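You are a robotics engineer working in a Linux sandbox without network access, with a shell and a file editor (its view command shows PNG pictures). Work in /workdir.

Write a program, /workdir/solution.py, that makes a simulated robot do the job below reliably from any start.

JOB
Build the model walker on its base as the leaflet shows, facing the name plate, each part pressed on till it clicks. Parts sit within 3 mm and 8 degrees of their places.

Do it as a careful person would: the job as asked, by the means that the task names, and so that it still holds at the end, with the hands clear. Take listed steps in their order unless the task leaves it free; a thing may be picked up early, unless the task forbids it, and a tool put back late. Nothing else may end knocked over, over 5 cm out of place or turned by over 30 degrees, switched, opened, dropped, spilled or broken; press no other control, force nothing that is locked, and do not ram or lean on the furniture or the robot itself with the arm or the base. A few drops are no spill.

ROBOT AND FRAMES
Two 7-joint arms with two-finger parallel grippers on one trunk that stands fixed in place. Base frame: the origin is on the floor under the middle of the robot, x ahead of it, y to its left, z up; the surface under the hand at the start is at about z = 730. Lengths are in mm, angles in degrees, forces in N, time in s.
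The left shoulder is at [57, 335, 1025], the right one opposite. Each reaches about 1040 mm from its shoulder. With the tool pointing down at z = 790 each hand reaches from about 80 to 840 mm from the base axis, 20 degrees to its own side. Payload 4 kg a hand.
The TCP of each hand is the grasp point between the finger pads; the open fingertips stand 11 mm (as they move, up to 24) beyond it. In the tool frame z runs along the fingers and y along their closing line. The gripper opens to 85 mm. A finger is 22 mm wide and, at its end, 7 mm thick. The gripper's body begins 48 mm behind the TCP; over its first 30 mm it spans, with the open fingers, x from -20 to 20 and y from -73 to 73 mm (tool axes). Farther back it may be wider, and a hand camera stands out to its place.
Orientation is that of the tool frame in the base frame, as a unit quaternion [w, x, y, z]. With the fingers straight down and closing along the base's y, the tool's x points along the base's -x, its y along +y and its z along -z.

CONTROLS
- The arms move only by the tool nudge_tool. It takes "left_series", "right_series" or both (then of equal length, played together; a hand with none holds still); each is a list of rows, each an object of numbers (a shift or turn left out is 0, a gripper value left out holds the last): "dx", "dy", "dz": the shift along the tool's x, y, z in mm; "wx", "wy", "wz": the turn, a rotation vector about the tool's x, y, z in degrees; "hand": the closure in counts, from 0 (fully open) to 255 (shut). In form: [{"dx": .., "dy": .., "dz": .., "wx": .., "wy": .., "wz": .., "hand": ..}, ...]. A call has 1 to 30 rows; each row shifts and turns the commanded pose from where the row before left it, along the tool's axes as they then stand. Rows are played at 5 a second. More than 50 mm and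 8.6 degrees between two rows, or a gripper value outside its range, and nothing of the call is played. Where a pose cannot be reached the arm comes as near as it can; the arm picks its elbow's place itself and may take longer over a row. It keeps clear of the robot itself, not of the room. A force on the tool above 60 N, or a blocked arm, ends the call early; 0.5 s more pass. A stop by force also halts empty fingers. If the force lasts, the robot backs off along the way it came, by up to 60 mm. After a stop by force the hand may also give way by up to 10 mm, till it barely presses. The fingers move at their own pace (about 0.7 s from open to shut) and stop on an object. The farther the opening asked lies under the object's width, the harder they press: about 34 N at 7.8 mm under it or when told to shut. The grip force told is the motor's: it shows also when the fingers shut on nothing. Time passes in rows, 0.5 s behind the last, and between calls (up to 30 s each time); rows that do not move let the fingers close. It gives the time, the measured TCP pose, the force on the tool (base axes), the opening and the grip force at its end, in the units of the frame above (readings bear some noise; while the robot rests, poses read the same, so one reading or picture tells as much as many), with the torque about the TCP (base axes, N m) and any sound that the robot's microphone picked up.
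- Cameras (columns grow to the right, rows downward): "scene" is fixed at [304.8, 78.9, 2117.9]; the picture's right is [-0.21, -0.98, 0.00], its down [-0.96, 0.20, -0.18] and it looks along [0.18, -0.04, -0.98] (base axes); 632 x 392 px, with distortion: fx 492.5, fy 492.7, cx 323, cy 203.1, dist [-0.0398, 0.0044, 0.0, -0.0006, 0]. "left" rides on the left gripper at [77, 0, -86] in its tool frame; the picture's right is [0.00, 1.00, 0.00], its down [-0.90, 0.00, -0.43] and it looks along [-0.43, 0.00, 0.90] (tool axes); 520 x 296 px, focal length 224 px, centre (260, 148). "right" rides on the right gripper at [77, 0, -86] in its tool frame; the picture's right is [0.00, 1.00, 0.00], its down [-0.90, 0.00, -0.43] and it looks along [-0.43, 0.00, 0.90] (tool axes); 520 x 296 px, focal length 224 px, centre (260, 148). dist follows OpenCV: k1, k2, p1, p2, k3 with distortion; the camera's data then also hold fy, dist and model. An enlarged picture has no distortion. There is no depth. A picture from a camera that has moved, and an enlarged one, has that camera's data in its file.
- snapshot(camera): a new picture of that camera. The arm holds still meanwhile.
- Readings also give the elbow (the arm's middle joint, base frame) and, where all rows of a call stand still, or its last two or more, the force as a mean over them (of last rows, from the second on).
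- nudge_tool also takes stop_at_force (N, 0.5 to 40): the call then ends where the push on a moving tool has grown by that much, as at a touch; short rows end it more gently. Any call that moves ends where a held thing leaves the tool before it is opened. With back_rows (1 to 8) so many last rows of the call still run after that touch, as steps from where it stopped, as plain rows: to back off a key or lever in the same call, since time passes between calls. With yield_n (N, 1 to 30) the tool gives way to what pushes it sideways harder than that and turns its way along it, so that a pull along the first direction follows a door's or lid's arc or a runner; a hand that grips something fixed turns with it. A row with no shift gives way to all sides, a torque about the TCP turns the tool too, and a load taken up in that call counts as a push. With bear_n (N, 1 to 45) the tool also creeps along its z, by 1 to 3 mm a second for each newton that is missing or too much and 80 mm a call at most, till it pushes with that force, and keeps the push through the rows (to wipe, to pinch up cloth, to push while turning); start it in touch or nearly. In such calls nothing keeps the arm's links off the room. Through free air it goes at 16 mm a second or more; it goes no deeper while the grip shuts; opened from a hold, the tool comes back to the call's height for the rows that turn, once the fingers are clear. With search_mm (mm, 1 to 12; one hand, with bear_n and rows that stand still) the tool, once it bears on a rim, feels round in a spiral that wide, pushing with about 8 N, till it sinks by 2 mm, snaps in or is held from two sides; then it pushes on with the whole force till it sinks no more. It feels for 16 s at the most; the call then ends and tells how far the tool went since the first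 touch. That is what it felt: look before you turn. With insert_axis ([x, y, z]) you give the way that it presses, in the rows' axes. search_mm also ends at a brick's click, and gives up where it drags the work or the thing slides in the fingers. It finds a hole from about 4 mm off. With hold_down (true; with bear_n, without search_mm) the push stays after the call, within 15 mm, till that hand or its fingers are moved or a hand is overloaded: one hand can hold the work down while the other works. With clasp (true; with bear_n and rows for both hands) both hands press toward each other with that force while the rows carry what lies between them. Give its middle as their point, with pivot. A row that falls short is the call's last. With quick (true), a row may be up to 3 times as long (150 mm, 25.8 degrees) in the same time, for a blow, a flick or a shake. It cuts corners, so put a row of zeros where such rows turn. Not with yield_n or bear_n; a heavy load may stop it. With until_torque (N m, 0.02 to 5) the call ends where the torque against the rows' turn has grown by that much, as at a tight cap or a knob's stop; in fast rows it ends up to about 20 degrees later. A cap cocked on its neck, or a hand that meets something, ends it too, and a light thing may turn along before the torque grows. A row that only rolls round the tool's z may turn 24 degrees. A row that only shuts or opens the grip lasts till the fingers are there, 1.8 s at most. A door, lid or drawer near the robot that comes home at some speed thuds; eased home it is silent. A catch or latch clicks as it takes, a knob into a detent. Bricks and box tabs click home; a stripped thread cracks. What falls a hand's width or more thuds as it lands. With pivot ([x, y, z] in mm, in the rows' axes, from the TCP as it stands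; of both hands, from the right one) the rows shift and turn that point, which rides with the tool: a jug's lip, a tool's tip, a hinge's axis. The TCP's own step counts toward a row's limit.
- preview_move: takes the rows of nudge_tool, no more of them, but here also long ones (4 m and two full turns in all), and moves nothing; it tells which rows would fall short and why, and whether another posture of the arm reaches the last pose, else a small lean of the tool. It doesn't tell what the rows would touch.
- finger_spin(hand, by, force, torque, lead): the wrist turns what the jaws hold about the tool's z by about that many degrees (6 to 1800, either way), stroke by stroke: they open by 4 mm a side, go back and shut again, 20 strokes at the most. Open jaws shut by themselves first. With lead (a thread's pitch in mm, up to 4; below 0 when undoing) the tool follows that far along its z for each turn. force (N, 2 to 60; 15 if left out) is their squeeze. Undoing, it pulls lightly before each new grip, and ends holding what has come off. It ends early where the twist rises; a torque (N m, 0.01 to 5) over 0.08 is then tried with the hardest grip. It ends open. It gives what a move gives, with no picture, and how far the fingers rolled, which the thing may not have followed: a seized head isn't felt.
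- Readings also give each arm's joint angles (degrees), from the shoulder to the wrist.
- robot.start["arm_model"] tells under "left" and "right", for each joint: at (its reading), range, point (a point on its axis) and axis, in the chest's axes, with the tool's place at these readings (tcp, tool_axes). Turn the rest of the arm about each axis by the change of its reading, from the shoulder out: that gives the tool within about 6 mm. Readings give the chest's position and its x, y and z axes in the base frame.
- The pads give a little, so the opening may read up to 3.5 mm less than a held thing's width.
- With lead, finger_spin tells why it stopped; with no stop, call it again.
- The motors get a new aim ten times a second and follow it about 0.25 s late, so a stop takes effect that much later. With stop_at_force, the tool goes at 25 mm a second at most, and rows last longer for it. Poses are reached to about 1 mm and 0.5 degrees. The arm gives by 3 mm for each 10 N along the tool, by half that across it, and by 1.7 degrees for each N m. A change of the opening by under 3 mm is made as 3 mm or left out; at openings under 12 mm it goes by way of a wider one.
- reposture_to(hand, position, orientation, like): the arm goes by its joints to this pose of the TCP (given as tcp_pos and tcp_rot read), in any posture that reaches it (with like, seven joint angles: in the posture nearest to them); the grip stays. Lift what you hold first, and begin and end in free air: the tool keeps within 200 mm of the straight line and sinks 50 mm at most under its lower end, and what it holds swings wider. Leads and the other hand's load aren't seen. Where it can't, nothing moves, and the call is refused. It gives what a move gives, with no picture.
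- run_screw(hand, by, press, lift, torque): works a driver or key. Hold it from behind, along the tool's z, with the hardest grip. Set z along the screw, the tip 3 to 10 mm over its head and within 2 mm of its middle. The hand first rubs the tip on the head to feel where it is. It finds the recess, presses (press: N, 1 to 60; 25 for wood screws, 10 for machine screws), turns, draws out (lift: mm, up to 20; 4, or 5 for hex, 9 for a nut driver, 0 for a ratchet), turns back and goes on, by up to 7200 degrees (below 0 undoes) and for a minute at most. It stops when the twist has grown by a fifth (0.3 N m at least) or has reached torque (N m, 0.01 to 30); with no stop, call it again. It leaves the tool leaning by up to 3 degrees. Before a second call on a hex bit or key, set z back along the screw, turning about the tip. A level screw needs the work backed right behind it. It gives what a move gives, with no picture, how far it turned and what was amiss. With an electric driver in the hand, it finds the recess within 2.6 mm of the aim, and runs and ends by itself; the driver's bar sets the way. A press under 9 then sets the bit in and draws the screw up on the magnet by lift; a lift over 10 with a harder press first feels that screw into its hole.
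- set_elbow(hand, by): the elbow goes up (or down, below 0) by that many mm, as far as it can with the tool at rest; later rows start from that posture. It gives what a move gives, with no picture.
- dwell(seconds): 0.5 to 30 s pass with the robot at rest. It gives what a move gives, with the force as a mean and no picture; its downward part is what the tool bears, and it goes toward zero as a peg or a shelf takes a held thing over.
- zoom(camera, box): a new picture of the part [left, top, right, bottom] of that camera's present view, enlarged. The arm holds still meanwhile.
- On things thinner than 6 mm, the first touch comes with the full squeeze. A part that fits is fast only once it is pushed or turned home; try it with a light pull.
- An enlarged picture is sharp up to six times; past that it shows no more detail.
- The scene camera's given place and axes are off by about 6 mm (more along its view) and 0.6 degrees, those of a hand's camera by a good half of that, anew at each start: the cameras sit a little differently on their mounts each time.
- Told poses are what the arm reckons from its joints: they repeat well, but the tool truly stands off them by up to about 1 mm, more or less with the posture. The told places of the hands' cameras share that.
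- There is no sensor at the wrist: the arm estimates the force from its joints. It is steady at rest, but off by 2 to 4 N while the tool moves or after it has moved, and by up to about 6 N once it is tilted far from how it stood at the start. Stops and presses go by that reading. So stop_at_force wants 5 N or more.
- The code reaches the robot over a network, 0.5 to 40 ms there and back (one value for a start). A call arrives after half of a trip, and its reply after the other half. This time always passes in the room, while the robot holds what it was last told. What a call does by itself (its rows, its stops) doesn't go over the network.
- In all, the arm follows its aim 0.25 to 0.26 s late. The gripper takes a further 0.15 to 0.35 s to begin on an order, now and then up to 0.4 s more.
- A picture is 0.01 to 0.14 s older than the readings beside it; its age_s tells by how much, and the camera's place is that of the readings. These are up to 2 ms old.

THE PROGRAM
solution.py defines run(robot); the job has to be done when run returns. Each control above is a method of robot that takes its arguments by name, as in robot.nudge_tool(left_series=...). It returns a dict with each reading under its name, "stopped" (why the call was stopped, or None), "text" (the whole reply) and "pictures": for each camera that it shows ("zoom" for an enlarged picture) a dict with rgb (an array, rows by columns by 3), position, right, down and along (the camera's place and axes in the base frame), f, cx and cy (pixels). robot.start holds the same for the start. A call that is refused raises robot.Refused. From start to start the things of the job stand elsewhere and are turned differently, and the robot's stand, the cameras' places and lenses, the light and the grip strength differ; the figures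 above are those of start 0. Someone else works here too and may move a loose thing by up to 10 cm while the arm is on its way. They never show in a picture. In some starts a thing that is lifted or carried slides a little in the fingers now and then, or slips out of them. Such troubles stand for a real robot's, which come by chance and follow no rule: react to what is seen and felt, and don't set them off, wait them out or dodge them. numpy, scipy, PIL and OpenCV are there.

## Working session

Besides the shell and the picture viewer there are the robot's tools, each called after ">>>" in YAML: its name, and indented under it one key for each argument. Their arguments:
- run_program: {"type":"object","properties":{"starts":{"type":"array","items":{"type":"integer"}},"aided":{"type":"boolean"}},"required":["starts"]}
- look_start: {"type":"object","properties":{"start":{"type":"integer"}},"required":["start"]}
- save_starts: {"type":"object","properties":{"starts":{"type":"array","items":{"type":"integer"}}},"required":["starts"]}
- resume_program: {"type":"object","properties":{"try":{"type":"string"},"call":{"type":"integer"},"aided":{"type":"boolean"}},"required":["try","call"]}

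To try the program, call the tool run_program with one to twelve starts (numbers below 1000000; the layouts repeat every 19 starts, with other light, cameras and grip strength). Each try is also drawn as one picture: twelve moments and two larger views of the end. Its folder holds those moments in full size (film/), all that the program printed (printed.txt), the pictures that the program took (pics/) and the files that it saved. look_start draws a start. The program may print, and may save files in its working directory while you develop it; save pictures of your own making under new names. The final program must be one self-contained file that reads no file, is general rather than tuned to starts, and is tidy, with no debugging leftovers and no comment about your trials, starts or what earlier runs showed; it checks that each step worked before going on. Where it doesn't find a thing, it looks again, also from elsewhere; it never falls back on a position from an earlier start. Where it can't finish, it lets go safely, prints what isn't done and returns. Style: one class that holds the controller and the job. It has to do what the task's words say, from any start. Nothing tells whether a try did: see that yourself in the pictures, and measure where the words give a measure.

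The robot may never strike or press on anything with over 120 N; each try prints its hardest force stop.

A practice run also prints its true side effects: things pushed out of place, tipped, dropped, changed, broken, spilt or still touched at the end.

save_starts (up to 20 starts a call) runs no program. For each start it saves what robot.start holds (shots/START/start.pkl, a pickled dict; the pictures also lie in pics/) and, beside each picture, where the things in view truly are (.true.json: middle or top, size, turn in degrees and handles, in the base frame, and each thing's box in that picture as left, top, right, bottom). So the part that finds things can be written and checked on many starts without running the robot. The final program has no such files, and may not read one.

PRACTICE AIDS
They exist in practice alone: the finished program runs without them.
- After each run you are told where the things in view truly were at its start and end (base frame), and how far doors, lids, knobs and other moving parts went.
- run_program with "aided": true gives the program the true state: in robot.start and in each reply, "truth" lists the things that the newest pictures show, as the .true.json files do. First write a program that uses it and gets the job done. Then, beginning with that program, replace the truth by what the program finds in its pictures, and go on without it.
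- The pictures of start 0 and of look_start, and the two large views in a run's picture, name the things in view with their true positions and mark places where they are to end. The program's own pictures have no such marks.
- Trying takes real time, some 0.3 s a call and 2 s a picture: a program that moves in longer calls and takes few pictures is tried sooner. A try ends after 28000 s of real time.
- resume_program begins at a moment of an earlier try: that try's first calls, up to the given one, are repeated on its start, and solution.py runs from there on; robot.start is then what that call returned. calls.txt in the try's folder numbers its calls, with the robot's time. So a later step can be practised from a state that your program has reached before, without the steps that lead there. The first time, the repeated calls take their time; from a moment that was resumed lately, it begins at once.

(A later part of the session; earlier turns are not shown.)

```bash
cd /workdir/dev && cat src/b_vision.py
```

```text
# ---------------------------------------------------------------- seeing

OPPONENT = np.array([[0.117, 0.117, 0.117], [0.7, 0, -0.7], [0.4, -0.8, 0.4]])
TINTS = np.zeros((len(RGB), 4), np.float32)
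TINTS[[TAN, YELLOW], 0], TINTS[SOIL, 1], TINTS[ORANGE, 2], TINTS[TEAL, 3] = 1, 1, 1.4, 1.8
SOIL_HUE = 0.495
LIKELY, SURE = 0.95, 1.15
STANDING = np.array([20, 20, 0.01, 0.01, 0.01, 20])
ON_TABLE = np.array([20, 20, 0.7, 0.7, 0.7, 20])
HELD_FAST = np.array([3, 3, 0.02, 0.05, 0.05, 0.1])
PIVOTED = np.array([4, 1, 0.02, 1.2, 10, 1.2])
IN_FINGERS = np.array([4, 0.8, 4, 1.2, 10, 1.2])
IN_JOINT = np.array([3, 3, 0.01, 1, 1, 1])
ANYHOW = np.array([10, 10, 4, 12, 12, 20])


def white_balance(rgb):
    """Gains that make the picture's dull mid-tones grey."""
    pixels = cv2.blur(rgb.astype(np.float32), (3, 3)).reshape(-1, 3)
    gains = np.ones(3)
    for spread in (0.14, 0.07, 0.04):
        share = pixels * gains / ((pixels * gains).sum(1, keepdims=True) + 1)
        dull = (np.ptp(share, axis=1) < spread) & (pixels.mean(1) > 35) & (pixels.max(1) < 240)
        if dull.sum() > 500:
            grey = np.median(pixels[dull] / pixels[dull].mean(1, keepdims=True), 0)
            gains = 1 / grey
    return gains


def camera_pose(picture):
    u, _, v = np.linalg.svd(np.array([picture["right"], picture["down"], picture["along"]]).T)
    return frame(picture["position"], u @ v)


def hue_of(rgb):
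    """From about 0.36 for the parts' tan to 0.68 for their orange."""
    return (rgb[..., 0] - rgb[..., 1]) / np.maximum(rgb[..., 0] - rgb[..., 2], 1)


def lens_of(picture):
    return {"f": picture["f"], "middle": np.array([picture["cx"], picture["cy"]]) - 0.5,
            "size": np.array(picture["rgb"].shape[1::-1])}


def develop(picture, camera, rim=None):
    """A view: the camera's pose and lens, opponent colours for edges, and each pixel's share in the kit's tints."""
    rgb = (cv2.GaussianBlur(picture["rgb"].astype(np.float32), (0, 0), 0.8) * camera.gains).astype(np.float32)
    red, green, blue = np.moveaxis(rgb / (rgb.sum(2, keepdims=True) + 25), 2, 0)
    warm = np.clip((red - blue - 0.055) / 0.06, 0, 1)
    redder, orange = [np.clip((hue_of(rgb) - start) / 0.06, 0, 1) for start in (0.42, 0.55)]
    teal = np.clip((blue - red - 0.03) / 0.07, 0, 1) * (blue > 0.9 * green)
    tints = np.dstack([warm * (1 - redder), warm * (redder - orange), warm * orange, teal]) * TINTS.max(0)
    return Record(**lens_of(picture), pose=camera_pose(picture) @ camera.correction, rgb=rgb, tints=tints,
                  shades=(rgb @ OPPONENT.T).astype(np.float32), hiding=[], rim=rim)


def project(view, points):
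    local = apply(inv(view.pose), points)
    return local[..., :2] / np.maximum(local[..., 2:], 1) * view.f + view.middle


def rays_through(view, pixels):
    flat = (pixels - view.middle) / view.f
    return unit(np.concatenate([flat, np.ones(flat.shape[:-1] + (1,))], -1)) @ view.pose[:3, :3].T


def over_table(view, points):
    """Whether the lines of sight through the points end on the table, not on the floor, whose wood is tan too."""
    eye = view.pose[:3, 3]
    ends = eye + (points - eye) * (TABLE - eye[2]) / np.minimum((points - eye)[..., 2:], -1e-6)
    return (ends - view.rim[:3, 3]) @ view.rim[:3, 0] > 4


def sample(image, pixels):
    return cv2.remap(image, pixels.astype(np.float32), None, cv2.INTER_LINEAR)


def in_picture(view, pixels, border=0):
    return ((pixels >= border) & (pixels <= view.size - 1 - border)).all(-1)


def cast(things, eye, rays, inset=0.0):
    """For each ray the depth, the colour and the number of the first of the things (shape, pose) that it meets."""
    depth, colour, owner = np.full(len(rays), np.inf), np.zeros(len(rays), int), np.full(len(rays), -1)
    for number, (shape, pose) in enumerate(things):
        origin, ways = apply(inv(pose), eye), rays @ pose[:3, :3]
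        for body in shape.bodies:
            to = body.middle - origin
            near = np.nonzero(to @ to - (ways @ to) ** 2 < body.radius ** 2)[0]
            slope = ways[near] @ body.normals.T + 1e-12
            at = (body.offsets - inset - body.normals @ origin) / slope
            enter, leave = np.where(slope < 0, at, -np.inf).max(1), np.where(slope > 0, at, np.inf).min(1)
            hit = (enter < leave) & (enter > 0) & (enter < depth[near])
            depth[near[hit]], colour[near[hit]], owner[near[hit]] = enter[hit], body.colour, number
    return depth, colour, owner


def visible_edges(view, shape, pose, others):
    """The shape's edge samples that the view shows, in the shape's frame, with the colour step due across each."""
    eye = view.pose[:3, 3]
    core, along, one, two, bevel = np.split(shape.edges, [3, 6, 9, 12], 1)
    sight = core - apply(inv(pose), eye)
    front_one, front_two = dot(sight, one) < 0, dot(sight, two) < 0
    across = unit(np.cross(sight, along))
    across *= np.sign(dot(across, one + two))[:, None]
    rim = front_one ^ front_two
    points = core + bevel * np.where(rim[:, None], across, unit(one + two))
    keep = rim | (front_one & front_two & (dot(one, two) < 0.9))
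    keep &= in_picture(view, project(view, apply(pose, points)), 5) & (abs(dot(unit(sight), along)) < 0.97)
    points, across, along = points[keep], across[keep], along[keep]
    things = [(shape, pose), *others, *view.hiding]
    sight = apply(pose, points) - eye
    keep = cast(things, eye, unit(sight), 0.3)[0] > norm(sight, axis=1) - 0.5
    points, across, along = points[keep], across[keep], along[keep]
    inner, outer = [cast(things, eye, unit(apply(pose, points + side * across) - eye))[1] for side in (-0.8, 0.8)]
    keep = (inner != FINGER) & (outer != FINGER)
    step = (RGB[outer] - RGB[inner])[keep] @ OPPONENT.T
    coloured = norm(step[:, 1:], axis=1) > 20
    return Record(points=points[keep], across=across[keep], along=along[keep], step=unit(step), coloured=coloured,
                  worth=np.where(coloured, 1, np.where(inner == outer, 0.3, 0.5)[keep]))


def match_edges(view, edges, pose, reach):
    """For each edge sample: its place, its cross direction, how far across it the picture's edge lies, and a weight."""
    points, across, along = apply(pose, edges.points), edges.across @ pose[:3, :3].T, edges.along @ pose[:3, :3].T
    pixel = apply(inv(view.pose), points)[:, 2].mean() / view.f
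    half = int(max(2, reach / pixel))
    ticks = np.arange(-half - 2, half + 3) * pixel
    probes = points[:, None] + across[:, None] * ticks[:, None]
    profile = np.mean([sample(view.shades, project(view, probes + side * along[:, None]))
                       for side in (-0.6, 0, 0.6)], 0)
    slope = (profile[:, 2:] - profile[:, :-2]) / 2
    answer = np.where(edges.coloured[:, None], dot(slope, edges.step[:, None]), 2 * abs(slope[..., 0]))
    before, here, after = answer[:, :-2], answer[:, 1:-1], answer[:, 2:]
    peaks = np.where((here >= after) & (here > before), here, 0) * np.exp(-(ticks[2:-2] / (half * pixel)) ** 2)
    best = np.arange(len(points)), peaks.argmax(1)
    bend = np.minimum(before[best] - 2 * here[best] + after[best], -1e-6)
    offset = ticks[2:-2][best[1]] + pixel * np.clip((before[best] - after[best]) / (2 * bend), -0.5, 0.5)
    strength = np.clip((here[best] - 0.7) / np.where(edges.coloured, 3.5, 2.5), 0, 1) * (peaks[best] > 0)
    return points, across, offset, edges.worth * strength


def lever(axes, points, across):
    """How far a small twist about the given axes moves the points along their cross directions."""
    across = across @ axes[:3, :3]
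    return np.c_[across, np.radians(np.cross(apply(inv(axes), points), across))]


def fit(views, shape, pose, spread, axes=np.eye(4), others=(), reaches=(4, 2, 1), mount=None):
    """Refine a pose by the edges in the views; return it with the share of edges that then agree.

    spread is how far the given pose may be off, along and about the given axes. With mount, how far
    the camera's place on the hand may be off, that place is refined too and written into the views.
    """
    axes = frame(apply(pose, shape.centre), axes[:3, :3])
    first, cameras, total, agree = pose, [view.pose for view in views], np.zeros(12), 0.0
    prior = 1 / np.r_[spread, np.full(6, 1e-4) if mount is None else mount] ** 2
    for reach in reaches:
        seen = [visible_edges(view, shape, pose, others) for view in views]
        if min(len(edges.points) for edges in seen) < 12:
            return pose, 0.0
        for _ in range(3):
            matrix, vector, shares = np.diag(prior), -prior * total, []
            for view, edges in zip(views, seen):
                points, across, offset, weight = match_edges(view, edges, pose, reach)
                shares.append((weight * np.exp(-(offset / 0.6) ** 2)).sum() / edges.worth.sum())
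                weight = weight / (1 + (offset / (0.3 * reach)) ** 2) / (0.4 * reach) ** 2
                rows = np.c_[lever(axes, points, across), -lever(view.pose, points, across)]
                matrix, vector = matrix + rows.T @ (rows * weight[:, None]), vector + rows.T @ (weight * offset)
            total = total + np.linalg.solve(matrix, vector)
            pose, agree = axes @ twist(total[:6]) @ inv(axes) @ first, min(shares)
            if mount is not None:
                for view, camera in zip(views, cameras):
                    view.pose = camera @ twist(total[6:])
    return pose, agree


def overlap(view, shape, pose, others=()):
    """How well the colours in and closely round the shape agree with the view, from 0 to 1."""
    outline = project(view, apply(pose, shape.corners))
    low, high = outline.min(0), outline.max(0)
    rim = 0.06 * (high - low).max()
    pixels = np.stack(np.meshgrid(*np.linspace(low - rim, high + rim, 72).T), -1)
    rays = rays_through(view, pixels).reshape(-1, 3)
    _, colour, owner = cast([(shape, pose), *others, *view.hiding], view.pose[:3, 3], rays)
    own = (owner == 0).reshape(72, 72)
    near = cv2.dilate(own.astype(np.uint8), np.ones((7, 7))).ravel() > 0
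    counted = near & (colour != FINGER) & (colour != HOLLOW) & in_picture(view, pixels).ravel()
    counted &= np.where(owner < 0, over_table(view, view.pose[:3, 3] + rays), (owner == 0) | ~TINTS[colour].any(1))
    due, seen = TINTS[colour[counted]], sample(view.tints, pixels).reshape(-1, 4)[counted]
    return 2 * (due * seen).sum() / ((due ** 2).sum() + (seen ** 2).sum() + 30)


def without(view, things):
    """The view with the tints of known things blanked, but for the base's soil."""
    mask = np.zeros(view.size[::-1], np.uint8)
    for shape, pose in things:
        for body in shape.bodies:
            if body.colour != SOIL and TINTS[body.colour].any():
                grown = body.middle + (body.corners - body.middle) * (1 + 2.5 / body.radius)
                outline = np.clip(project(view, apply(pose, grown)), -3000, 3000).astype(np.int32)
                cv2.fillConvexPoly(mask, cv2.convexHull(outline), 1)
    return Record(**{**vars(view), "tints": view.tints * (mask == 0)[..., None]})


def level_grid(low, count, level, cell):
    xs, ys = np.meshgrid(low[0] + cell * np.arange(count[0]), low[1] + cell * np.arange(count[1]))
    return np.dstack([xs, ys, np.full_like(xs, level)])


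def from_above(views, grid):
    """The views' tints on a level grid."""
    total, count = 0, 1e-6
    for view in views:
        pixels = project(view, grid)
        shown = in_picture(view, pixels)[..., None]
        tints = sample(view.tints, pixels)
        tints[..., :2] *= over_table(view, grid)[..., None]
        total, count = total + tints * shown, count + shown
    return (total / count).astype(np.float32)


def blobs(views, low, high, tints, cell=2.0):
    """Middle and area of each patch of the given tints between two corners of the table."""
    grid = level_grid(low, (np.subtract(high, low) / cell).astype(int), TABLE + 15, cell)
    mask = (from_above(views, grid) @ tints > 0.5).astype(np.uint8)
    _, _, stats, middles = cv2.connectedComponentsWithStats(cv2.morphologyEx(mask, cv2.MORPH_CLOSE, np.ones((5, 5))))
    return [(low + cell * middle, area * cell ** 2)
            for middle, area in zip(middles[1:], stats[1:, cv2.CC_STAT_AREA]) if area * cell ** 2 > 200]


def table_rim(view):
    """A frame on the table's front edge, where its white top gives way to the floor; its x points onto the table."""
    rims = np.array([shift(x, 0, TABLE) @ turn("z", angle / 2) for x in range(280, 500, 2) for angle in range(-10, 11)])
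    pixels = [project(view, apply(rims, level_grid((x, -300), (1, 61), 0, 10)[:, 0])) for x in (-3.5, 3.5)]
    outer, inner = [sample(view.rgb, at)[..., 2] for at in pixels]
    step = np.clip((inner - outer) / (inner + 10), -0.5, 0.5) * in_picture(view, pixels[0], 2)
    return rims[step.mean(1).argmax()]


def leaflet_foot(views, things):
    """Where the leaflet stands behind the things, by the lower edge of its pictures: y span, x midway, and slope."""
    points = np.vstack([apply(pose, shape.corners)[:, :2] for shape, pose in things])
    grid = level_grid((points.min(0) + points.max(0)) / 2 + (120, -230), (130, 230), TABLE, 2.0)
    printed = from_above(views, grid) @ (1, 1, 1, 0) > 0.3
    for shape, pose in things:
        outline = project(views[0], apply(pose, shape.corners)).astype(np.float32)
        middle, radius = cv2.minEnclosingCircle(outline)
        printed &= norm(project(views[0], grid) - middle, axis=2) > 1.25 * radius
    xs, ys = grid[cv2.morphologyEx(printed.astype(np.uint8), cv2.MORPH_OPEN, np.ones((3, 3))) > 0][:, :2].T
    if len(xs) < 500:
        return None
    span = np.array([ys.min(), ys.max()])
    x, slope = max((np.percentile(xs - slope * (ys - span.mean()), 0.3), slope) for slope in np.arange(-0.2, 0.2, 0.01))
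    return Record(span=span, x=x - 20, slope=slope)


def search(views, shape, rests, spot, radius, floor=TABLE, cell=1.5):
    """Poses of a shape near a spot whose outline suits views from one place: (score, pose), the best first."""
    eye, level, found = views[0].pose[:3, 3], floor + apply(rests[0], shape.centre)[2], []
    pad = int(radius / cell)
    for rest in rests:
        order = np.argsort(apply(rest, shape.skin)[:, 2])
        poses = np.array([shift(*spot, floor) @ turn("z", yaw) @ rest for yaw in range(0, 360, 10)])
        sight = apply(poses, shape.skin[order]) - eye
        if sight[..., 2].max() > -15:
            continue
        flat = eye[:2] + sight[..., :2] * (level - eye[2]) / sight[..., 2:]
        low = flat.min((0, 1)) - 6 * cell
        cells = np.rint((flat - low) / cell).astype(int)
        count = cells.max((0, 1)) + 7
        image = from_above(views, level_grid(low - pad * cell, count + 2 * pad, level, cell))
        energy, scores = (image ** 2) @ TINTS[shape.colours].any(0).astype(np.float32), []
        for pose, (columns, rows) in zip(poses, np.swapaxes(cells, 1, 2)):
            colours = np.zeros(count[::-1], np.uint8)
            colours[rows, columns] = shape.colours[order]
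            colours = np.where(colours, colours, cv2.morphologyEx(colours, cv2.MORPH_CLOSE, np.ones((3, 3))))
            due = cv2.GaussianBlur(TINTS[colours], (0, 0), 0.6)
            near = cv2.dilate((colours > 0).astype(np.float32), np.ones((11, 11)))
            score = 2 * cv2.matchTemplate(image, due, cv2.TM_CCORR) / (
                (due ** 2).sum() + cv2.matchTemplate(energy, near, cv2.TM_CCORR))
            _, best, _, place = cv2.minMaxLoc(score)
            scores.append((best, shift(*(np.array(place) - pad) * cell) @ pose))
        found += [scores[i - 1] for i in range(len(scores)) if scores[i - 2][0] <= scores[i - 1][0] >= scores[i][0]]
    return sorted(found, key=lambda item: -item[0])
```

```bash
cd /workdir/dev && cat src/c_motion.py src/d_job.py
```

```text
# ---------------------------------------------------------------- hands, arms and the room

SIDE = {"left": 1, "right": -1}
SHOULDER, UPPER_ARM, FOREARM, WRIST = np.array([60.0, 330, 1025]), 421.0, 314.0, 310.0
READY = np.array([-20.0, 24, -45, 95, 19, 69, 0])
PARKED = np.array([-60.0, 24, -55, 98, 21, 69, 100])
MAP_CORNER, MAP_SIZE = np.array([150, -700]), np.array([900, 1400])
LINE_OF_SIGHT = np.array([-0.62, 0, 0.785])
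SLACK = 16.0


def fingertip(gap):
    """How far the fingertips stand beyond the TCP at this opening."""
    return np.sqrt(57.2 ** 2 - (gap / 2 - 5.4) ** 2) - 32.5


def finger_shape(gap):
    """The fingers and palm, as they hide things from the hand's camera."""
    tip, inner = fingertip(gap), gap / 2
    bodies = [box(FINGER, (-21, 21), (-30, 30), (-90, -47))]
    for side in (-1, 1):
        bodies += [box(FINGER, (-11.5, 11.5), (side * inner, side * (inner + 15)), (tip - 40, tip + 0.7)),
                   loft(FINGER, (tip - 38, 0, side * (inner + 15), 30, 35), (-85, 0, side * 40, 41, 72))]
    return Record(bodies=bodies)


def finger_points(width, gap):
    """Points round the room that the fingers take as they move between a thing's width and a wider gap."""
    points = []
    for back in np.r_[0, 0, 0, 0, 0, 3:39:3, 39:85:5]:
        half, outer = (11, 8) if back < 6 else (11, 15) if back < 39 else (15, 33) if back < 60 else (20, 40)
        ys = np.linspace(width / 2, gap / 2 + outer, 5 if back < 39 else 7)
        points += [(x, side * y, fingertip(width) - back) for x in (-half, half) for side in (-1, 1) for y in ys]
    points += [(x, side * y, fingertip(width)) for x in (-6.6, -2.2, 2.2, 6.6) for side in (-1, 1)
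               for y in np.linspace(width / 2, gap / 2 + 8, 5)]
    return np.unique(points, axis=0)


HAND_POINTS = skin_of([box(DARK, (-20, 20), (-74, 74), (-98, -62)), box(DARK, (-20, 20), (-22, 22), (-62, -48)),
                       box(DARK, (-60, 42), (-42, 42), (-145, -85)), box(DARK, (42, 100), (-16, 16), (-120, -82)),
                       box(DARK, (-48, 88), (-48, 48), (-180, -140)), box(DARK, (-48, 48), (-48, 48), (-360, -180))],
                      pitch=26)[0]


def chain_of(start, hand):
    """The arm's joints in the base frame, from the robot's own model of it."""
    model, chest = start["arm_model"][hand], frame(start["chest position"], np.transpose(start["chest axes"]))
    return Record(side=SIDE[hand], at=np.array(model["at"]), range=np.array(model["range"]),
                  points=apply(chest, model["point"]), axes=unit(model["axis"] @ chest[:3, :3].T),
                  tool=chest @ frame(model["tcp"], Rotation.from_matrix(np.transpose(model["tool_axes"])).as_matrix()))


def posture(chain, joints):
    """The tool's pose at these joint angles, and a point on each joint and its axis."""
    turns = Rotation.from_rotvec(chain.axes * (joints - chain.at)[:, None], degrees=True).as_matrix()
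    pose, points, axes = np.eye(4), np.empty((7, 3)), np.empty((7, 3))
    for i, (point, axis, rotation) in enumerate(zip(chain.points, chain.axes, turns)):
        points[i], axes[i] = pose[:3, :3] @ point + pose[:3, 3], pose[:3, :3] @ axis
        pose = pose @ frame(point - rotation @ point, rotation)
    return pose @ chain.tool, points, axes


def follow(chain, joints, poses, margin=4):
    """The joints after the arm has followed the poses by least motion, or None if it cannot do so with ease."""
    for goal in poses:
        before = joints
        for _ in range(6):
            tool, points, axes = posture(chain, joints)
            error = np.r_[(goal - tool)[:3, 3] / 300, Rotation.from_matrix(goal[:3, :3] @ tool[:3, :3].T).as_rotvec()]
            if norm(error) < 0.004:
                break
            jacobian = np.c_[np.cross(axes, tool[:3, 3] - points) / 300, axes].T
            joints = joints + np.degrees(jacobian.T @ np.linalg.solve(jacobian @ jacobian.T + 1e-5 * np.eye(6), error))
        else:
            return None
        room = np.minimum(joints - chain.range[:, 0], chain.range[:, 1] - joints)
        elbow, wrist = points[3], points[5]
        if (room.min() < margin or room[3] < margin + 5 or abs(joints - before).max() > 28 or elbow[2] < TABLE + 260
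                or wrist[0] < 170 or chain.side * wrist[1] < -330):
            return None
    return joints


def reach_cost(hand, tools, headroom):
    """How awkward the tool poses are for an arm that must also raise them by some headroom."""
    way = tools[:, :3, 2]
    wrist = tools[:, :3, 3] - WRIST * way + (0, 0, headroom)
    span = wrist - SHOULDER * (1, SIDE[hand], 1)
    length, ahead = norm(span, axis=1), unit(span)
    inward = np.minimum((FOREARM ** 2 - UPPER_ARM ** 2 + length ** 2) / (2 * length * FOREARM), 1)
    up = unit((0, 0, 1) - ahead * ahead[:, 2:])
    forearm = ahead * inward[:, None] - up * np.sqrt(np.maximum(1 - inward ** 2, 0))[:, None]
    bend = np.degrees(np.arccos(np.clip(dot(forearm, way), -1, 1)))
    cost = (np.maximum(length - 680, 0) / 35) ** 2 + (np.maximum(bend - 98, 0) / 12) ** 2
    cost += (np.maximum(400 - length, 0) / 80) ** 2 + (np.maximum(-SIDE[hand] * wrist[:, 1], 0) / 250) ** 2
    fine = (length > 290) & (length < 730) & (bend < 114) & (wrist[:, 0] > 185) & (SIDE[hand] * wrist[:, 1] > -315)
    return np.where(fine, cost, np.inf)


def stamp(points, spread):
    """A height map, 1 mm to a cell, of the points, each widened by spread."""
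    heights = np.full(MAP_SIZE, TABLE, np.float32)
    cells = np.clip(np.rint(points[:, :2] - MAP_CORNER).astype(int), 0, MAP_SIZE - 1)
    np.maximum.at(heights, tuple(cells.T), points[:, 2].astype(np.float32))
    return cv2.dilate(heights, cv2.getStructuringElement(cv2.MORPH_ELLIPSE, (2 * spread + 1,) * 2))


def clearance(heights, poses, points):
    """For each pose, how far the points that ride with it stay above a height map."""
    placed = apply(poses.astype(np.float32), points.astype(np.float32))
    cells = np.clip((placed[..., :2] - (MAP_CORNER - 0.5).astype(np.float32)).astype(int), 0, MAP_SIZE - 1)
    return (placed[..., 2] - heights[cells[..., 0], cells[..., 1]]).min(-1)


def surroundings(points, leaflet, spare):
    """A height map of what may stand round the kit: leaflets behind it and other work on both sides.

    Where nothing is known, things are taken to begin that spare distance from the kit's outermost points.
    """
    xs, ys = [np.arange(size) + corner for size, corner in zip(MAP_SIZE, MAP_CORNER)]
    rim = points[ConvexHull(points[:, :2]).vertices]
    beside = abs(ys[:, None] - rim[:, 1])
    back = (rim[:, 0] + spare - 0.1 * beside).max(1)
    if leaflet:
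        foot = np.maximum(leaflet.x + leaflet.slope * (ys - leaflet.span.mean()), (rim[:, 0] + 5 - beside / 2).max(1))
        back = np.where(abs(ys - leaflet.span.mean()) < np.ptp(leaflet.span) / 2 + 70, foot, back)
    aside = np.maximum(rim[:, 1].min() - ys, ys - rim[:, 1].max()) - spare
    return (TABLE + np.maximum(np.clip((xs[:, None] - back) * 2, 0, 290),
                               np.clip((aside - 20) * 1.2, 0, 125))).astype(np.float32)


def routes(start, goal, heights, points):
    """Ways from one tool pose to another that rise over all that is between, one for each sense of rolling."""
    lean = untwist(swing(start[:3, 2], goal[:3, 2]))
    least = untwist(inv(twist(lean) @ start) @ goal)[5]
    for roll in (least, least - 360 * np.sign(least)):
        count = int(max(norm((goal - start)[:3, 3]) / 28, np.hypot(norm(lean), roll) / 8)) + 2
        shares = np.linspace(0, 1, count)
        poses = np.array([twist(lean * share) @ start @ turn("z", roll * share) for share in shares])
        poses[:, :3, 3] = start[:3, 3] + np.outer(shares, (goal - start)[:3, 3])
        needed = poses[:, 2, 3] + np.maximum(14 - clearance(heights, poses, points), 0)
        poses[:, 2, 3] = np.minimum(np.maximum.accumulate(needed), np.maximum.accumulate(needed[::-1])[::-1])
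        stops = [start, *poses, goal]
        yield [pose for a, b in zip(stops, stops[1:]) if norm(a - b) > 1e-3 for pose in line(a, b, 45, 8.5)]


def grips_of(piece):
    """All sound ways to hold a part: the tool's pose in the part's frame, by direction and depth of reach."""
    grips = []
    sideways, deep = [a.ravel() for a in np.meshgrid(np.arange(-12, 12.1), np.r_[-5:12, 12:25:2])]
    for axis, middle, width in piece.pinches:
        for angle in range(0, 360, 15):
            axes = frame(middle) @ turn("z", 90 * (axis == "x")) @ turn("y", angle)
            x, y, z = apply(inv(axes), piece.shell).T
            on_face = abs(abs(y) - width / 2) < 0.35
            proud = abs(y) > width / 2 + 0.45
            under = (abs(x[on_face] - sideways[:, None]) < 11) & (z[on_face] < deep[:, None])
            area = np.minimum((under & (y[on_face] > 0)).sum(1), (under & (y[on_face] < 0)).sum(1))
            blocked = ((abs(x[proud] - sideways[:, None]) < 12) & (z[proud] < deep[:, None] + 1)).any(1)
            depth = deep - z[abs(x) < 35].min()
            good = np.nonzero((area > 25) & ~blocked & (depth < 58))[0]
            if len(good):
                tools = np.array([axes @ shift(sideways[i], 0, deep[i] - fingertip(width)) for i in good])
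                cost = 60 / np.minimum(area[good], 300) + (sideways[good] / 14) ** 2 + (deep[good] / 40) ** 2
                grips.append(Record(tools=tools, costs=cost, depths=depth[good], width=width))
    return grips


# ---------------------------------------------------------------- the job

class WalkerBuilder:
    """Finds the kit's parts and presses them together. A step that goes wrong raises RuntimeError."""

    def __init__(self, robot):
        self.robot, self.reading = robot, robot.start
        self.parts = kit()
        self.built = ["base"]
        self.shapes = {"walker": joined([self.parts["base"]]), **self.parts}
        self.poses = {}
        self.chains = {hand: chain_of(robot.start, hand) for hand in HANDS}
        self.aims = {hand: self.tool(hand) for hand in HANDS}
        self.cameras = {name: Record(first=picture, gains=white_balance(picture["rgb"]), correction=np.eye(4))
                        for name, picture in robot.start["pictures"].items()}
        for hand in HANDS:
            self.cameras[hand].mount = inv(self.tool(hand)) @ camera_pose(self.cameras[hand].first)
        self.hand = None
        self.held = None
        self.clicks = 0
        self.pops = 0
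        self.last_seen = {}
        self.bad_grips = []
        self.rooms = [np.full(MAP_SIZE, TABLE + 125, np.float32)] * 2
        self.rim = self.bounds = None
        self.bold = False

    def say(self, text):
        print(f"{self.reading['time_s']:6.1f} s  {text}")

    # ------------------------------------------------------------ moving

    def tool(self, hand=None):
        w, *xyz = self.reading[f"{hand or self.hand}_tcp_rot"]
        return frame(self.reading[f"{hand or self.hand}_tcp_pos"], Rotation.from_quat([*xyz, w]).as_matrix())

    def joints(self, hand=None):
        return np.array(self.reading[f"{hand or self.hand}_joint angles"])

    def gap(self):
        return self.reading[f"{self.hand}_finger_gap"]

    def lift_force(self):
        return self.reading[f"{self.hand}_wrist_force"][2]

    def rows(self, poses):
        steps = [untwist(inv(a) @ b) for a, b in zip([self.aims[self.hand], *poses], poses)]
        return [dict(zip(("dx", "dy", "dz", "wx", "wy", "wz"), map(float, step))) for step in steps]

    def nudge(self, rows, **options):
        self.reading = self.robot.nudge_tool(**{f"{self.hand}_series": rows}, **options)
        self.clicks += "snap" in self.reading.get("heard", "")
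        self.pops += "pop" in self.reading.get("heard", "")
        if self.reading.get("heard", "snap") != "snap": self.say(f"heard {self.reading['heard']!r}")  #DEV
        if self.reading["stopped"]:
            self.aims[self.hand] = self.tool()
        if self.held and self.gap() < 0.5 * self.held.width:
            name, self.held = self.held.name, None
            self.lose(name, self.tool()[:3, 3])
            raise RuntimeError(f"the {name} slipped out of the fingers")
        return self.reading["stopped"]

    def play(self, poses, **options):
        """Take the working hand through the poses."""
        for first in range(0, len(poses), 30):
            batch = poses[first:first + 30]
            stopped = self.nudge(self.rows(batch), **options)
            if stopped:
                raise RuntimeError(f"the move was {stopped}")
            self.aims[self.hand] = batch[-1]

    def slide(self, goal, stride=20.0, **options):
        self.play(line(self.aims[self.hand], goal, stride), **options)

    def steer(self, goal):
        """Go to a near pose in free air, and learn how far pushing has made the robot's aim drift."""
        self.slide(goal)
        most = np.array([2.5, 2.5, 1])
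        drift = np.clip((self.tool() - goal)[:3, 3], -most, most)
        turned = np.clip(untwist(inv(goal) @ self.tool()), -1.5, 1.5) * (0, 0, 0, 1, 1, 1)
        self.aims[self.hand] = shift(*0.6 * drift) @ goal @ twist(0.6 * turned)

    def set_gap(self, gap):
        self.nudge([{"hand": int(np.clip((85.2 - gap) * 3, 0, 255))}])

    def reachable(self, poses):
        """Ask the robot whether the hand could go through the poses."""
        poses = poses[::-1][::len(poses) // 30 + 1][::-1]
        try:
            reply = self.robot.preview_move(**{f"{self.hand}_series": self.rows(poses)})
        except self.robot.Refused:
            return True
        return "fall short" not in reply["text"]

    @staticmethod
    def ways(chain, joints, start, goal, ground, fingers, load=np.zeros((0, 3))):
        """The routes between two tool poses that an arm can follow, each with the joints at its end."""
        for poses in routes(start, goal, ground.wide, np.vstack([HAND_POINTS, fingers[::2], load])):
            after = follow(chain, joints, poses)
            if after is not None:
                yield poses, after

    def travel(self, goal):
        """Bring the working hand, with what it holds, over all things to a pose; tell whether there was a way."""
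        load = apply(inv(self.held.tool), self.parts[self.held.name].shell[::12]) if self.held else np.zeros((0, 3))
        ground, start = self.ground(self.held.name if self.held else None), self.aims[self.hand]
        fingers = finger_points(self.gap(), self.gap())
        choices = [poses for poses, _ in
                   self.ways(self.chains[self.hand], self.joints(), start, goal, ground, fingers, load)]
        if self.held and not choices:
            choices = routes(start, goal, ground.wide, np.vstack([HAND_POINTS, fingers[::2], load]))
        for poses in choices:
            if not poses or self.reachable(poses):
                self.play(poses)
                if apart(self.tool(), goal)[0] > 8:
                    self.aims[self.hand] = self.tool()
                    raise RuntimeError("the hand fell short of its pose")
                return True
< truncated lines 287-408 >
...        for spot, area in patches:
                    if name not in self.poses and (area > 6000) == (name == "base"):
                        found = search(views, piece, piece.rests[:1] if laid_out else piece.rests, spot, 14)
                        offers += [(score, name, pose) for score, pose in found[:1] if score > 0.72]
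            for _, name, pose in sorted(offers, key=lambda offer: (offer[1] == "head", -offer[0])):
                spot = apply(pose, self.parts[name].centre)
                gaps = [norm((apply(at, shape.shell) - spot)[:, :2], axis=1).min() for shape, at in self.others(name)]
                if name not in self.poses and min(gaps, default=np.inf) > 6:
                    self.poses[name] = pose
        if "base" not in self.poses:
            raise RuntimeError("the base is not to be seen")
        self.poses["walker"] = self.poses.pop("base")
        self.mark_room(views)
        return views

    def mark_room(self, views):
        """Map what stands round the kit, once cautiously and once boldly."""
        points = np.vstack([apply(pose, shape.corners) for shape, pose in self.others(None)])
        leaflet = leaflet_foot(views, self.others(None))
        self.say(f"leaflet {leaflet}")  #DEV
        self.rooms = [surroundings(points, leaflet, spare) for spare in (5, 50)]
        self.bounds = points.min(0)[:2], points.max(0)[:2]

    def find_anywhere(self, views, name, low, high):
        """The best fit of a thing that may lie any way up between two corners, on the table or on the base."""
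        shape, found = self.shapes[name], []
        masked = [without(view, self.others(name)) for view in views]
        for spot, area in blobs(masked, low, high, (0, 1, 0, 0) if name == "walker" else (1, 0, 1, 1)):
            places = [(TABLE, ON_TABLE)]
            if name != "walker" and norm(spot - self.poses["walker"][:2, 3]) < 85:
                places += [(TABLE + 7, ANYHOW), (TABLE + 14, ANYHOW)]
            for floor, spread in places:
                found += [(score, guess, spread)
                          for score, guess in search(masked, shape, shape.rests, spot, 12 + np.sqrt(area) / 3, floor)]
        results = [Record(score=0.0)]
        for _, guess, spread in sorted(found, key=lambda item: -item[0])[:16]:
            spot = apply(guess, shape.centre)
            view = min(views, key=lambda view: abs(project(view, spot) / view.size - 0.5).max())
            results.append(self.judge(view, name, guess, spread))
        return max(results, key=lambda result: result.score)

    def relocate(self, name, spot):
        """Find a thing that is no longer where it was: from the hand over that spot, else from the scene camera."""
        self.say(f"looking for the {name}")
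        best, spot = Record(score=0.0), np.r_[spot[:2], TABLE]
        for goal in self.viewpoints(spot, 170):
            if best.score < SURE and self.travel(goal):
                self.robot.dwell(seconds=1)
                result = self.find_anywhere([self.look(spot[None], 130)], name, spot[:2] - 170, spot[:2] + 170)
                best = max(best, result, key=lambda result: result.score)
                self.say(f"  from the hand: {result.score:.2f}")  #DEV
        if best.score < LIKELY:
            hand = self.hand
            self.use(None)
            self.use(hand)
            low, high = self.bounds[0] - 130, self.bounds[1] + 130
            result = self.find_anywhere(self.overview(low, high), name, low, high)
            best = max(best, result, key=lambda result: result.score)
            self.say(f"  from the scene: {result.score:.2f}")  #DEV
        if best.score < 0.7:
            raise RuntimeError(f"the {name} is nowhere to be seen")
        self.poses[name] = best.pose
        self.say(f"  the {name} is at {apply(best.pose, self.shapes[name].centre).round()} up {best.pose[2, :3].round(2)}")  #DEV

    def viewpoints(self, target, distance, lean=None):
        """Tool poses that aim the working hand at a point from its shoulder's side, rolled to four sides."""
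        toward = SHOULDER[:2] * (1, SIDE[self.hand]) - target[:2]
        lean = np.clip((norm(toward) - 480) / 9, 0, 32) if lean is None else lean
        heading = np.degrees(np.arctan2(toward[1], toward[0]))
        return [frame(target) @ turn("z", heading) @ turn("y", lean - 180) @ shift(z=-distance) @ turn("z", roll)
                for roll in (180, 90, 0, -90)]

    def calibrate(self):
        """Measure the base from several sides, and with it how the working hand's camera sits and sees colours."""
        camera, base, views = self.cameras[self.hand], self.shapes["walker"], []
        self.set_gap(85)
        self.assume(READY)
        for goal in self.viewpoints(apply(self.poses["walker"], (0, 0, 14)), 105):
            if not self.travel(goal):
                continue
            if not views:
                camera.gains = white_balance(self.look().picture["rgb"])
            view = self.look(apply(self.poses["walker"], base.corners), 12 if views else 30)
            result = self.find_near(view, "walker", 12 if views else 36)
            if result.score < 0.9:
                raise RuntimeError("the base is not where it was seen")
            self.poses["walker"] = result.pose
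            views.append(view)
        if len(views) < 3:
            raise RuntimeError("the base cannot be seen from enough sides")
        pose, agree = fit(views, base, self.poses["walker"], STANDING, reaches=(9, 5, 3, 1.5, 1),
                          mount=(4, 4, 4, 0.5, 0.5, 0.5))
        camera.correction = inv(camera_pose(views[0].picture)) @ views[0].pose
        self.poses["walker"] = pose
        soil = sample(views[0].rgb, project(views[0], apply(pose, level_grid((-36, -36), (25, 25), 14, 3))))
        soil = np.median(soil, (0, 1))
        camera.gains[1] *= 1 + np.clip((hue_of(soil) - SOIL_HUE) * (soil[0] - soil[2]) / soil[1], -0.05, 0.05)
        self.say(f"{self.hand} camera is off by {untwist(camera.correction).round(1)}, edges agree {agree:.2f}")  #DEV
        if agree < 0.35:
            camera.correction = np.eye(4)
            raise RuntimeError("the views of the base do not agree")

    # ------------------------------------------------------------ planning

    def ground(self, without):
        """Height maps of all but one thing: a close one for the fingers and a wide one for the rest of the hand."""
        points = {name: apply(pose, self.shapes[name].shell) for name, pose in self.poses.items() if name != without}
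        walker = points.pop("walker", np.zeros((0, 3)))
        loose = np.vstack([walker[:0], *points.values()])
        close = np.max([self.rooms[self.bold], stamp(walker, 2), stamp(loose, 2 if self.bold else 5)], 0)
        return Record(close=close, wide=cv2.dilate(close, np.ones((19, 19))))

    def free_spots(self, piece, ground):
        """Up to two places among the parts where one can be set down."""
        free = np.zeros(MAP_SIZE, np.uint8)
        (x0, y0), (x1, y1) = [(corner - MAP_CORNER).astype(int) for corner in self.bounds]
        free[x0:x1, y0:y1] = 1
        xs, ys = np.indices(MAP_SIZE) + MAP_CORNER[:, None, None]
        free[(xs - self.rim[0, 3]) * self.rim[0, 0] + (ys - self.rim[1, 3]) * self.rim[1, 0] < 10] = 0
        inside = cv2.distanceTransform(free, cv2.DIST_L2, 5)
        clear = cv2.distanceTransform((ground.close < TABLE + 1).astype(np.uint8), cv2.DIST_L2, 5)
        worth = np.minimum(clear, 90) - 0.1 * abs(xs - 540) - 0.04 * abs(ys)
        worth[(inside < piece.radius) | (clear < piece.radius + 5)] = -np.inf
        spots = []
        while len(spots) < 2 and np.isfinite(worth.max()):
            spots.append(np.unravel_index(worth.argmax(), worth.shape) + MAP_CORNER)
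            worth[np.hypot(xs - spots[-1][0], ys - spots[-1][1]) < 130] = -np.inf
        return spots

    @staticmethod
    def useful_grips(piece, stances, slack):
        """Of each direction of reach, the best grips that leave the fingers room in two of the stances."""
        grips = []
        for family in grips_of(piece):
            gap = min(family.width + slack, 85)
            fingers = finger_points(family.width, gap)
            costs = []
            for pose, heights in stances:
                tools = pose @ family.tools
                if tools[0, 2, 2] < -0.3:
                    room = clearance(heights, tools, fingers)
                    costs.append(np.where(room > 1.5, family.costs + (np.maximum(4 - room, 0) / 4) ** 2, np.inf))
            pairs = [a + b for i, a in enumerate(costs) for b in costs[i:]]
            for i in {pair.argmin() for pair in pairs if np.isfinite(pair.min())}:
                grips += [Record(tool=family.tools[i] @ turn("z", roll), cost=family.costs[i], width=family.width,
                                 gap=gap, fingers=fingers, standoff=family.depths[i] + 18) for roll in (0, 180)]
        return grips

    @staticmethod
    def place_costs(pose, grips, ground, seated):
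        """For each hand and grip, how awkward it is to hold the part at this pose."""
        tools = pose @ np.array([grip.tool for grip in grips])
        lean = np.degrees(np.arccos(np.clip(-tools[:, 2, 2], -1, 1)))
        gaze = np.degrees(np.arccos(np.clip(-tools[:, 2, :3] @ LINE_OF_SIGHT, -1, 1)))
        cost = (lean / 30) ** 2 + (gaze / 42) ** 4 if seated else (lean / 60) ** 2 + (gaze / 75) ** 4
        cost += np.array([grip.cost for grip in grips]) * (2 if seated else 0.5)
        costs = np.array([cost + reach_cost(hand, tools, 40 if seated else 25) for hand in HANDS])
        costs[:, lean > 72] = np.inf
        live = np.nonzero(np.isfinite(costs).any(0))[0]
        for i, room in zip(live, clearance(ground.wide, tools[live], HAND_POINTS)):
            if room < 8 or clearance(ground.close, tools[i], grips[i].fingers) < 1.4:
                costs[:, i] = np.inf
        return costs

    def waiting_pose(self, name, target, seated):
        """Where a carried part stops to be looked at, before it goes down to the target."""
        return shift(z=10) @ (target @ self.parts[name].hover if seated else shift(z=8) @ target)

    def rehearse(self, name, move, joints, start, ground, crowded):
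        """Whether an arm that starts so can fetch the part, bring it to the move's target and draw back."""
        chain, grip = self.chains[move.hand], move.grip
        grasp, release = move.source @ grip.tool, move.target @ grip.tool
        approach, retreat = [pose @ shift(z=-grip.standoff) for pose in (grasp, release)]
        waiting = self.waiting_pose(name, move.target, move.seated) @ grip.tool
        if clearance(ground.close, np.array(line(grasp, approach, 6) + line(release, retreat, 6)), grip.fingers).min() < 1:
            return False
        load = apply(inv(grip.tool), self.parts[name].shell[::12])
        for _, joints in self.ways(chain, joints, start, approach, crowded, grip.fingers):
            joints = follow(chain, joints, [grasp])
            if joints is not None:
                for _, joints in self.ways(chain, joints, grasp, waiting, ground, grip.fingers, load):
                    if follow(chain, joints, [shift(z=-6) @ release, release, retreat]) is not None:
                        return True
        return False

    def plan(self, name):
        """The next move for a part, with as wide margins as allow one."""
        for self.bold, any_rest in ((False, False), (False, True), (True, False), (True, True)):
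            moves = self.cheapest_moves(name, any_rest)
            if moves:
                moves[0].chain = moves  #DEV
                return moves[0]
        raise RuntimeError(f"there is no way to bring the {name} to its seat")

    def cheapest_moves(self, name, any_rest):
        """The cheapest chain of moves that takes a part to its seat, or None. Between moves it rests on the table."""
        piece, ground, crowded = self.parts[name], self.ground(name), self.ground(None)
        now, seat = self.poses[name], self.poses["walker"] @ piece.seat
        nearest = [max(piece.rests, key=lambda rest: rest[2, :3] @ up) for up in (now[2, :3], (0, 0, 1))]
        rests = [rest for rest in piece.rests if any(rest is other for other in nearest)
                 or any_rest and abs(rest[2, :3]).max() > 0.94]
        flat = np.full(MAP_SIZE, TABLE, np.float32)
        stances = [(now, ground.close), (seat, ground.close), *[(shift(500, 0, TABLE) @ rest, flat) for rest in rests]]
        grips = self.useful_grips(piece, stances, SLACK / 2 if self.bold else SLACK)
        for grip in grips:
            grip.cost += sum(1.5 for other, tool in self.bad_grips if other == name and apart(tool, grip.tool)[1] < 8)
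        places = [now, *[shift(*spot, TABLE) @ turn("z", yaw) @ rest for spot in self.free_spots(piece, ground)
                         for rest in rests for yaw in range(0, 360, 60 if any_rest else 30)], seat]
        costs = np.array([self.place_costs(pose, grips, ground, pose is seat) for pose in places], np.float32)
        turns = np.array([[apart(a, b)[1] for b in places] for a in places], np.float32)
        fares = 3 + turns / 300 + np.diag(np.full(len(places), np.inf))
        totals = costs[:, None] + costs[None] + fares[..., None, None].astype(np.float32)
        totals[0] += 0.6 * np.array([hand != self.hand for hand in HANDS])[:, None]
        tried = {}
        for _ in range(60):
            edges = totals.min((2, 3))
            remaining = np.r_[np.full(len(places) - 1, np.inf), 0]
            for _ in range(4):
                remaining[1:-1] = (edges + remaining).min(1)[1:-1]
            if not np.isfinite((edges[0] + remaining).min()):
                break
            at, moves = 0, []
            while at < len(places) - 1:
                to = (edges[at] + remaining).argmin()
                arm_number, grip_number = np.unravel_index(totals[at, to].argmin(), totals.shape[2:])
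                key = at, to, arm_number, grip_number
                move = Record(hand=HANDS[arm_number], grip=grips[grip_number], source=places[at], target=places[to],
                              seated=places[to] is seat, afresh=False)
                if key not in tried:
                    move.afresh = at > 0 or not self.rehearse(name, move, self.joints(move.hand),
                                                              self.aims[move.hand], ground, crowded)
                    tried[key] = move
                    if move.afresh and not self.rehearse(name, move, READY, posture(self.chains[move.hand], READY)[0],
                                                         ground, crowded):
                        totals[key] = np.inf
                        totals[at, :, arm_number, grip_number] += 0.5
                        totals[:, to, arm_number, grip_number] += 0.5
                        break
                moves.append(tried[key])
                at = to
            else:
                return moves
        return None
```

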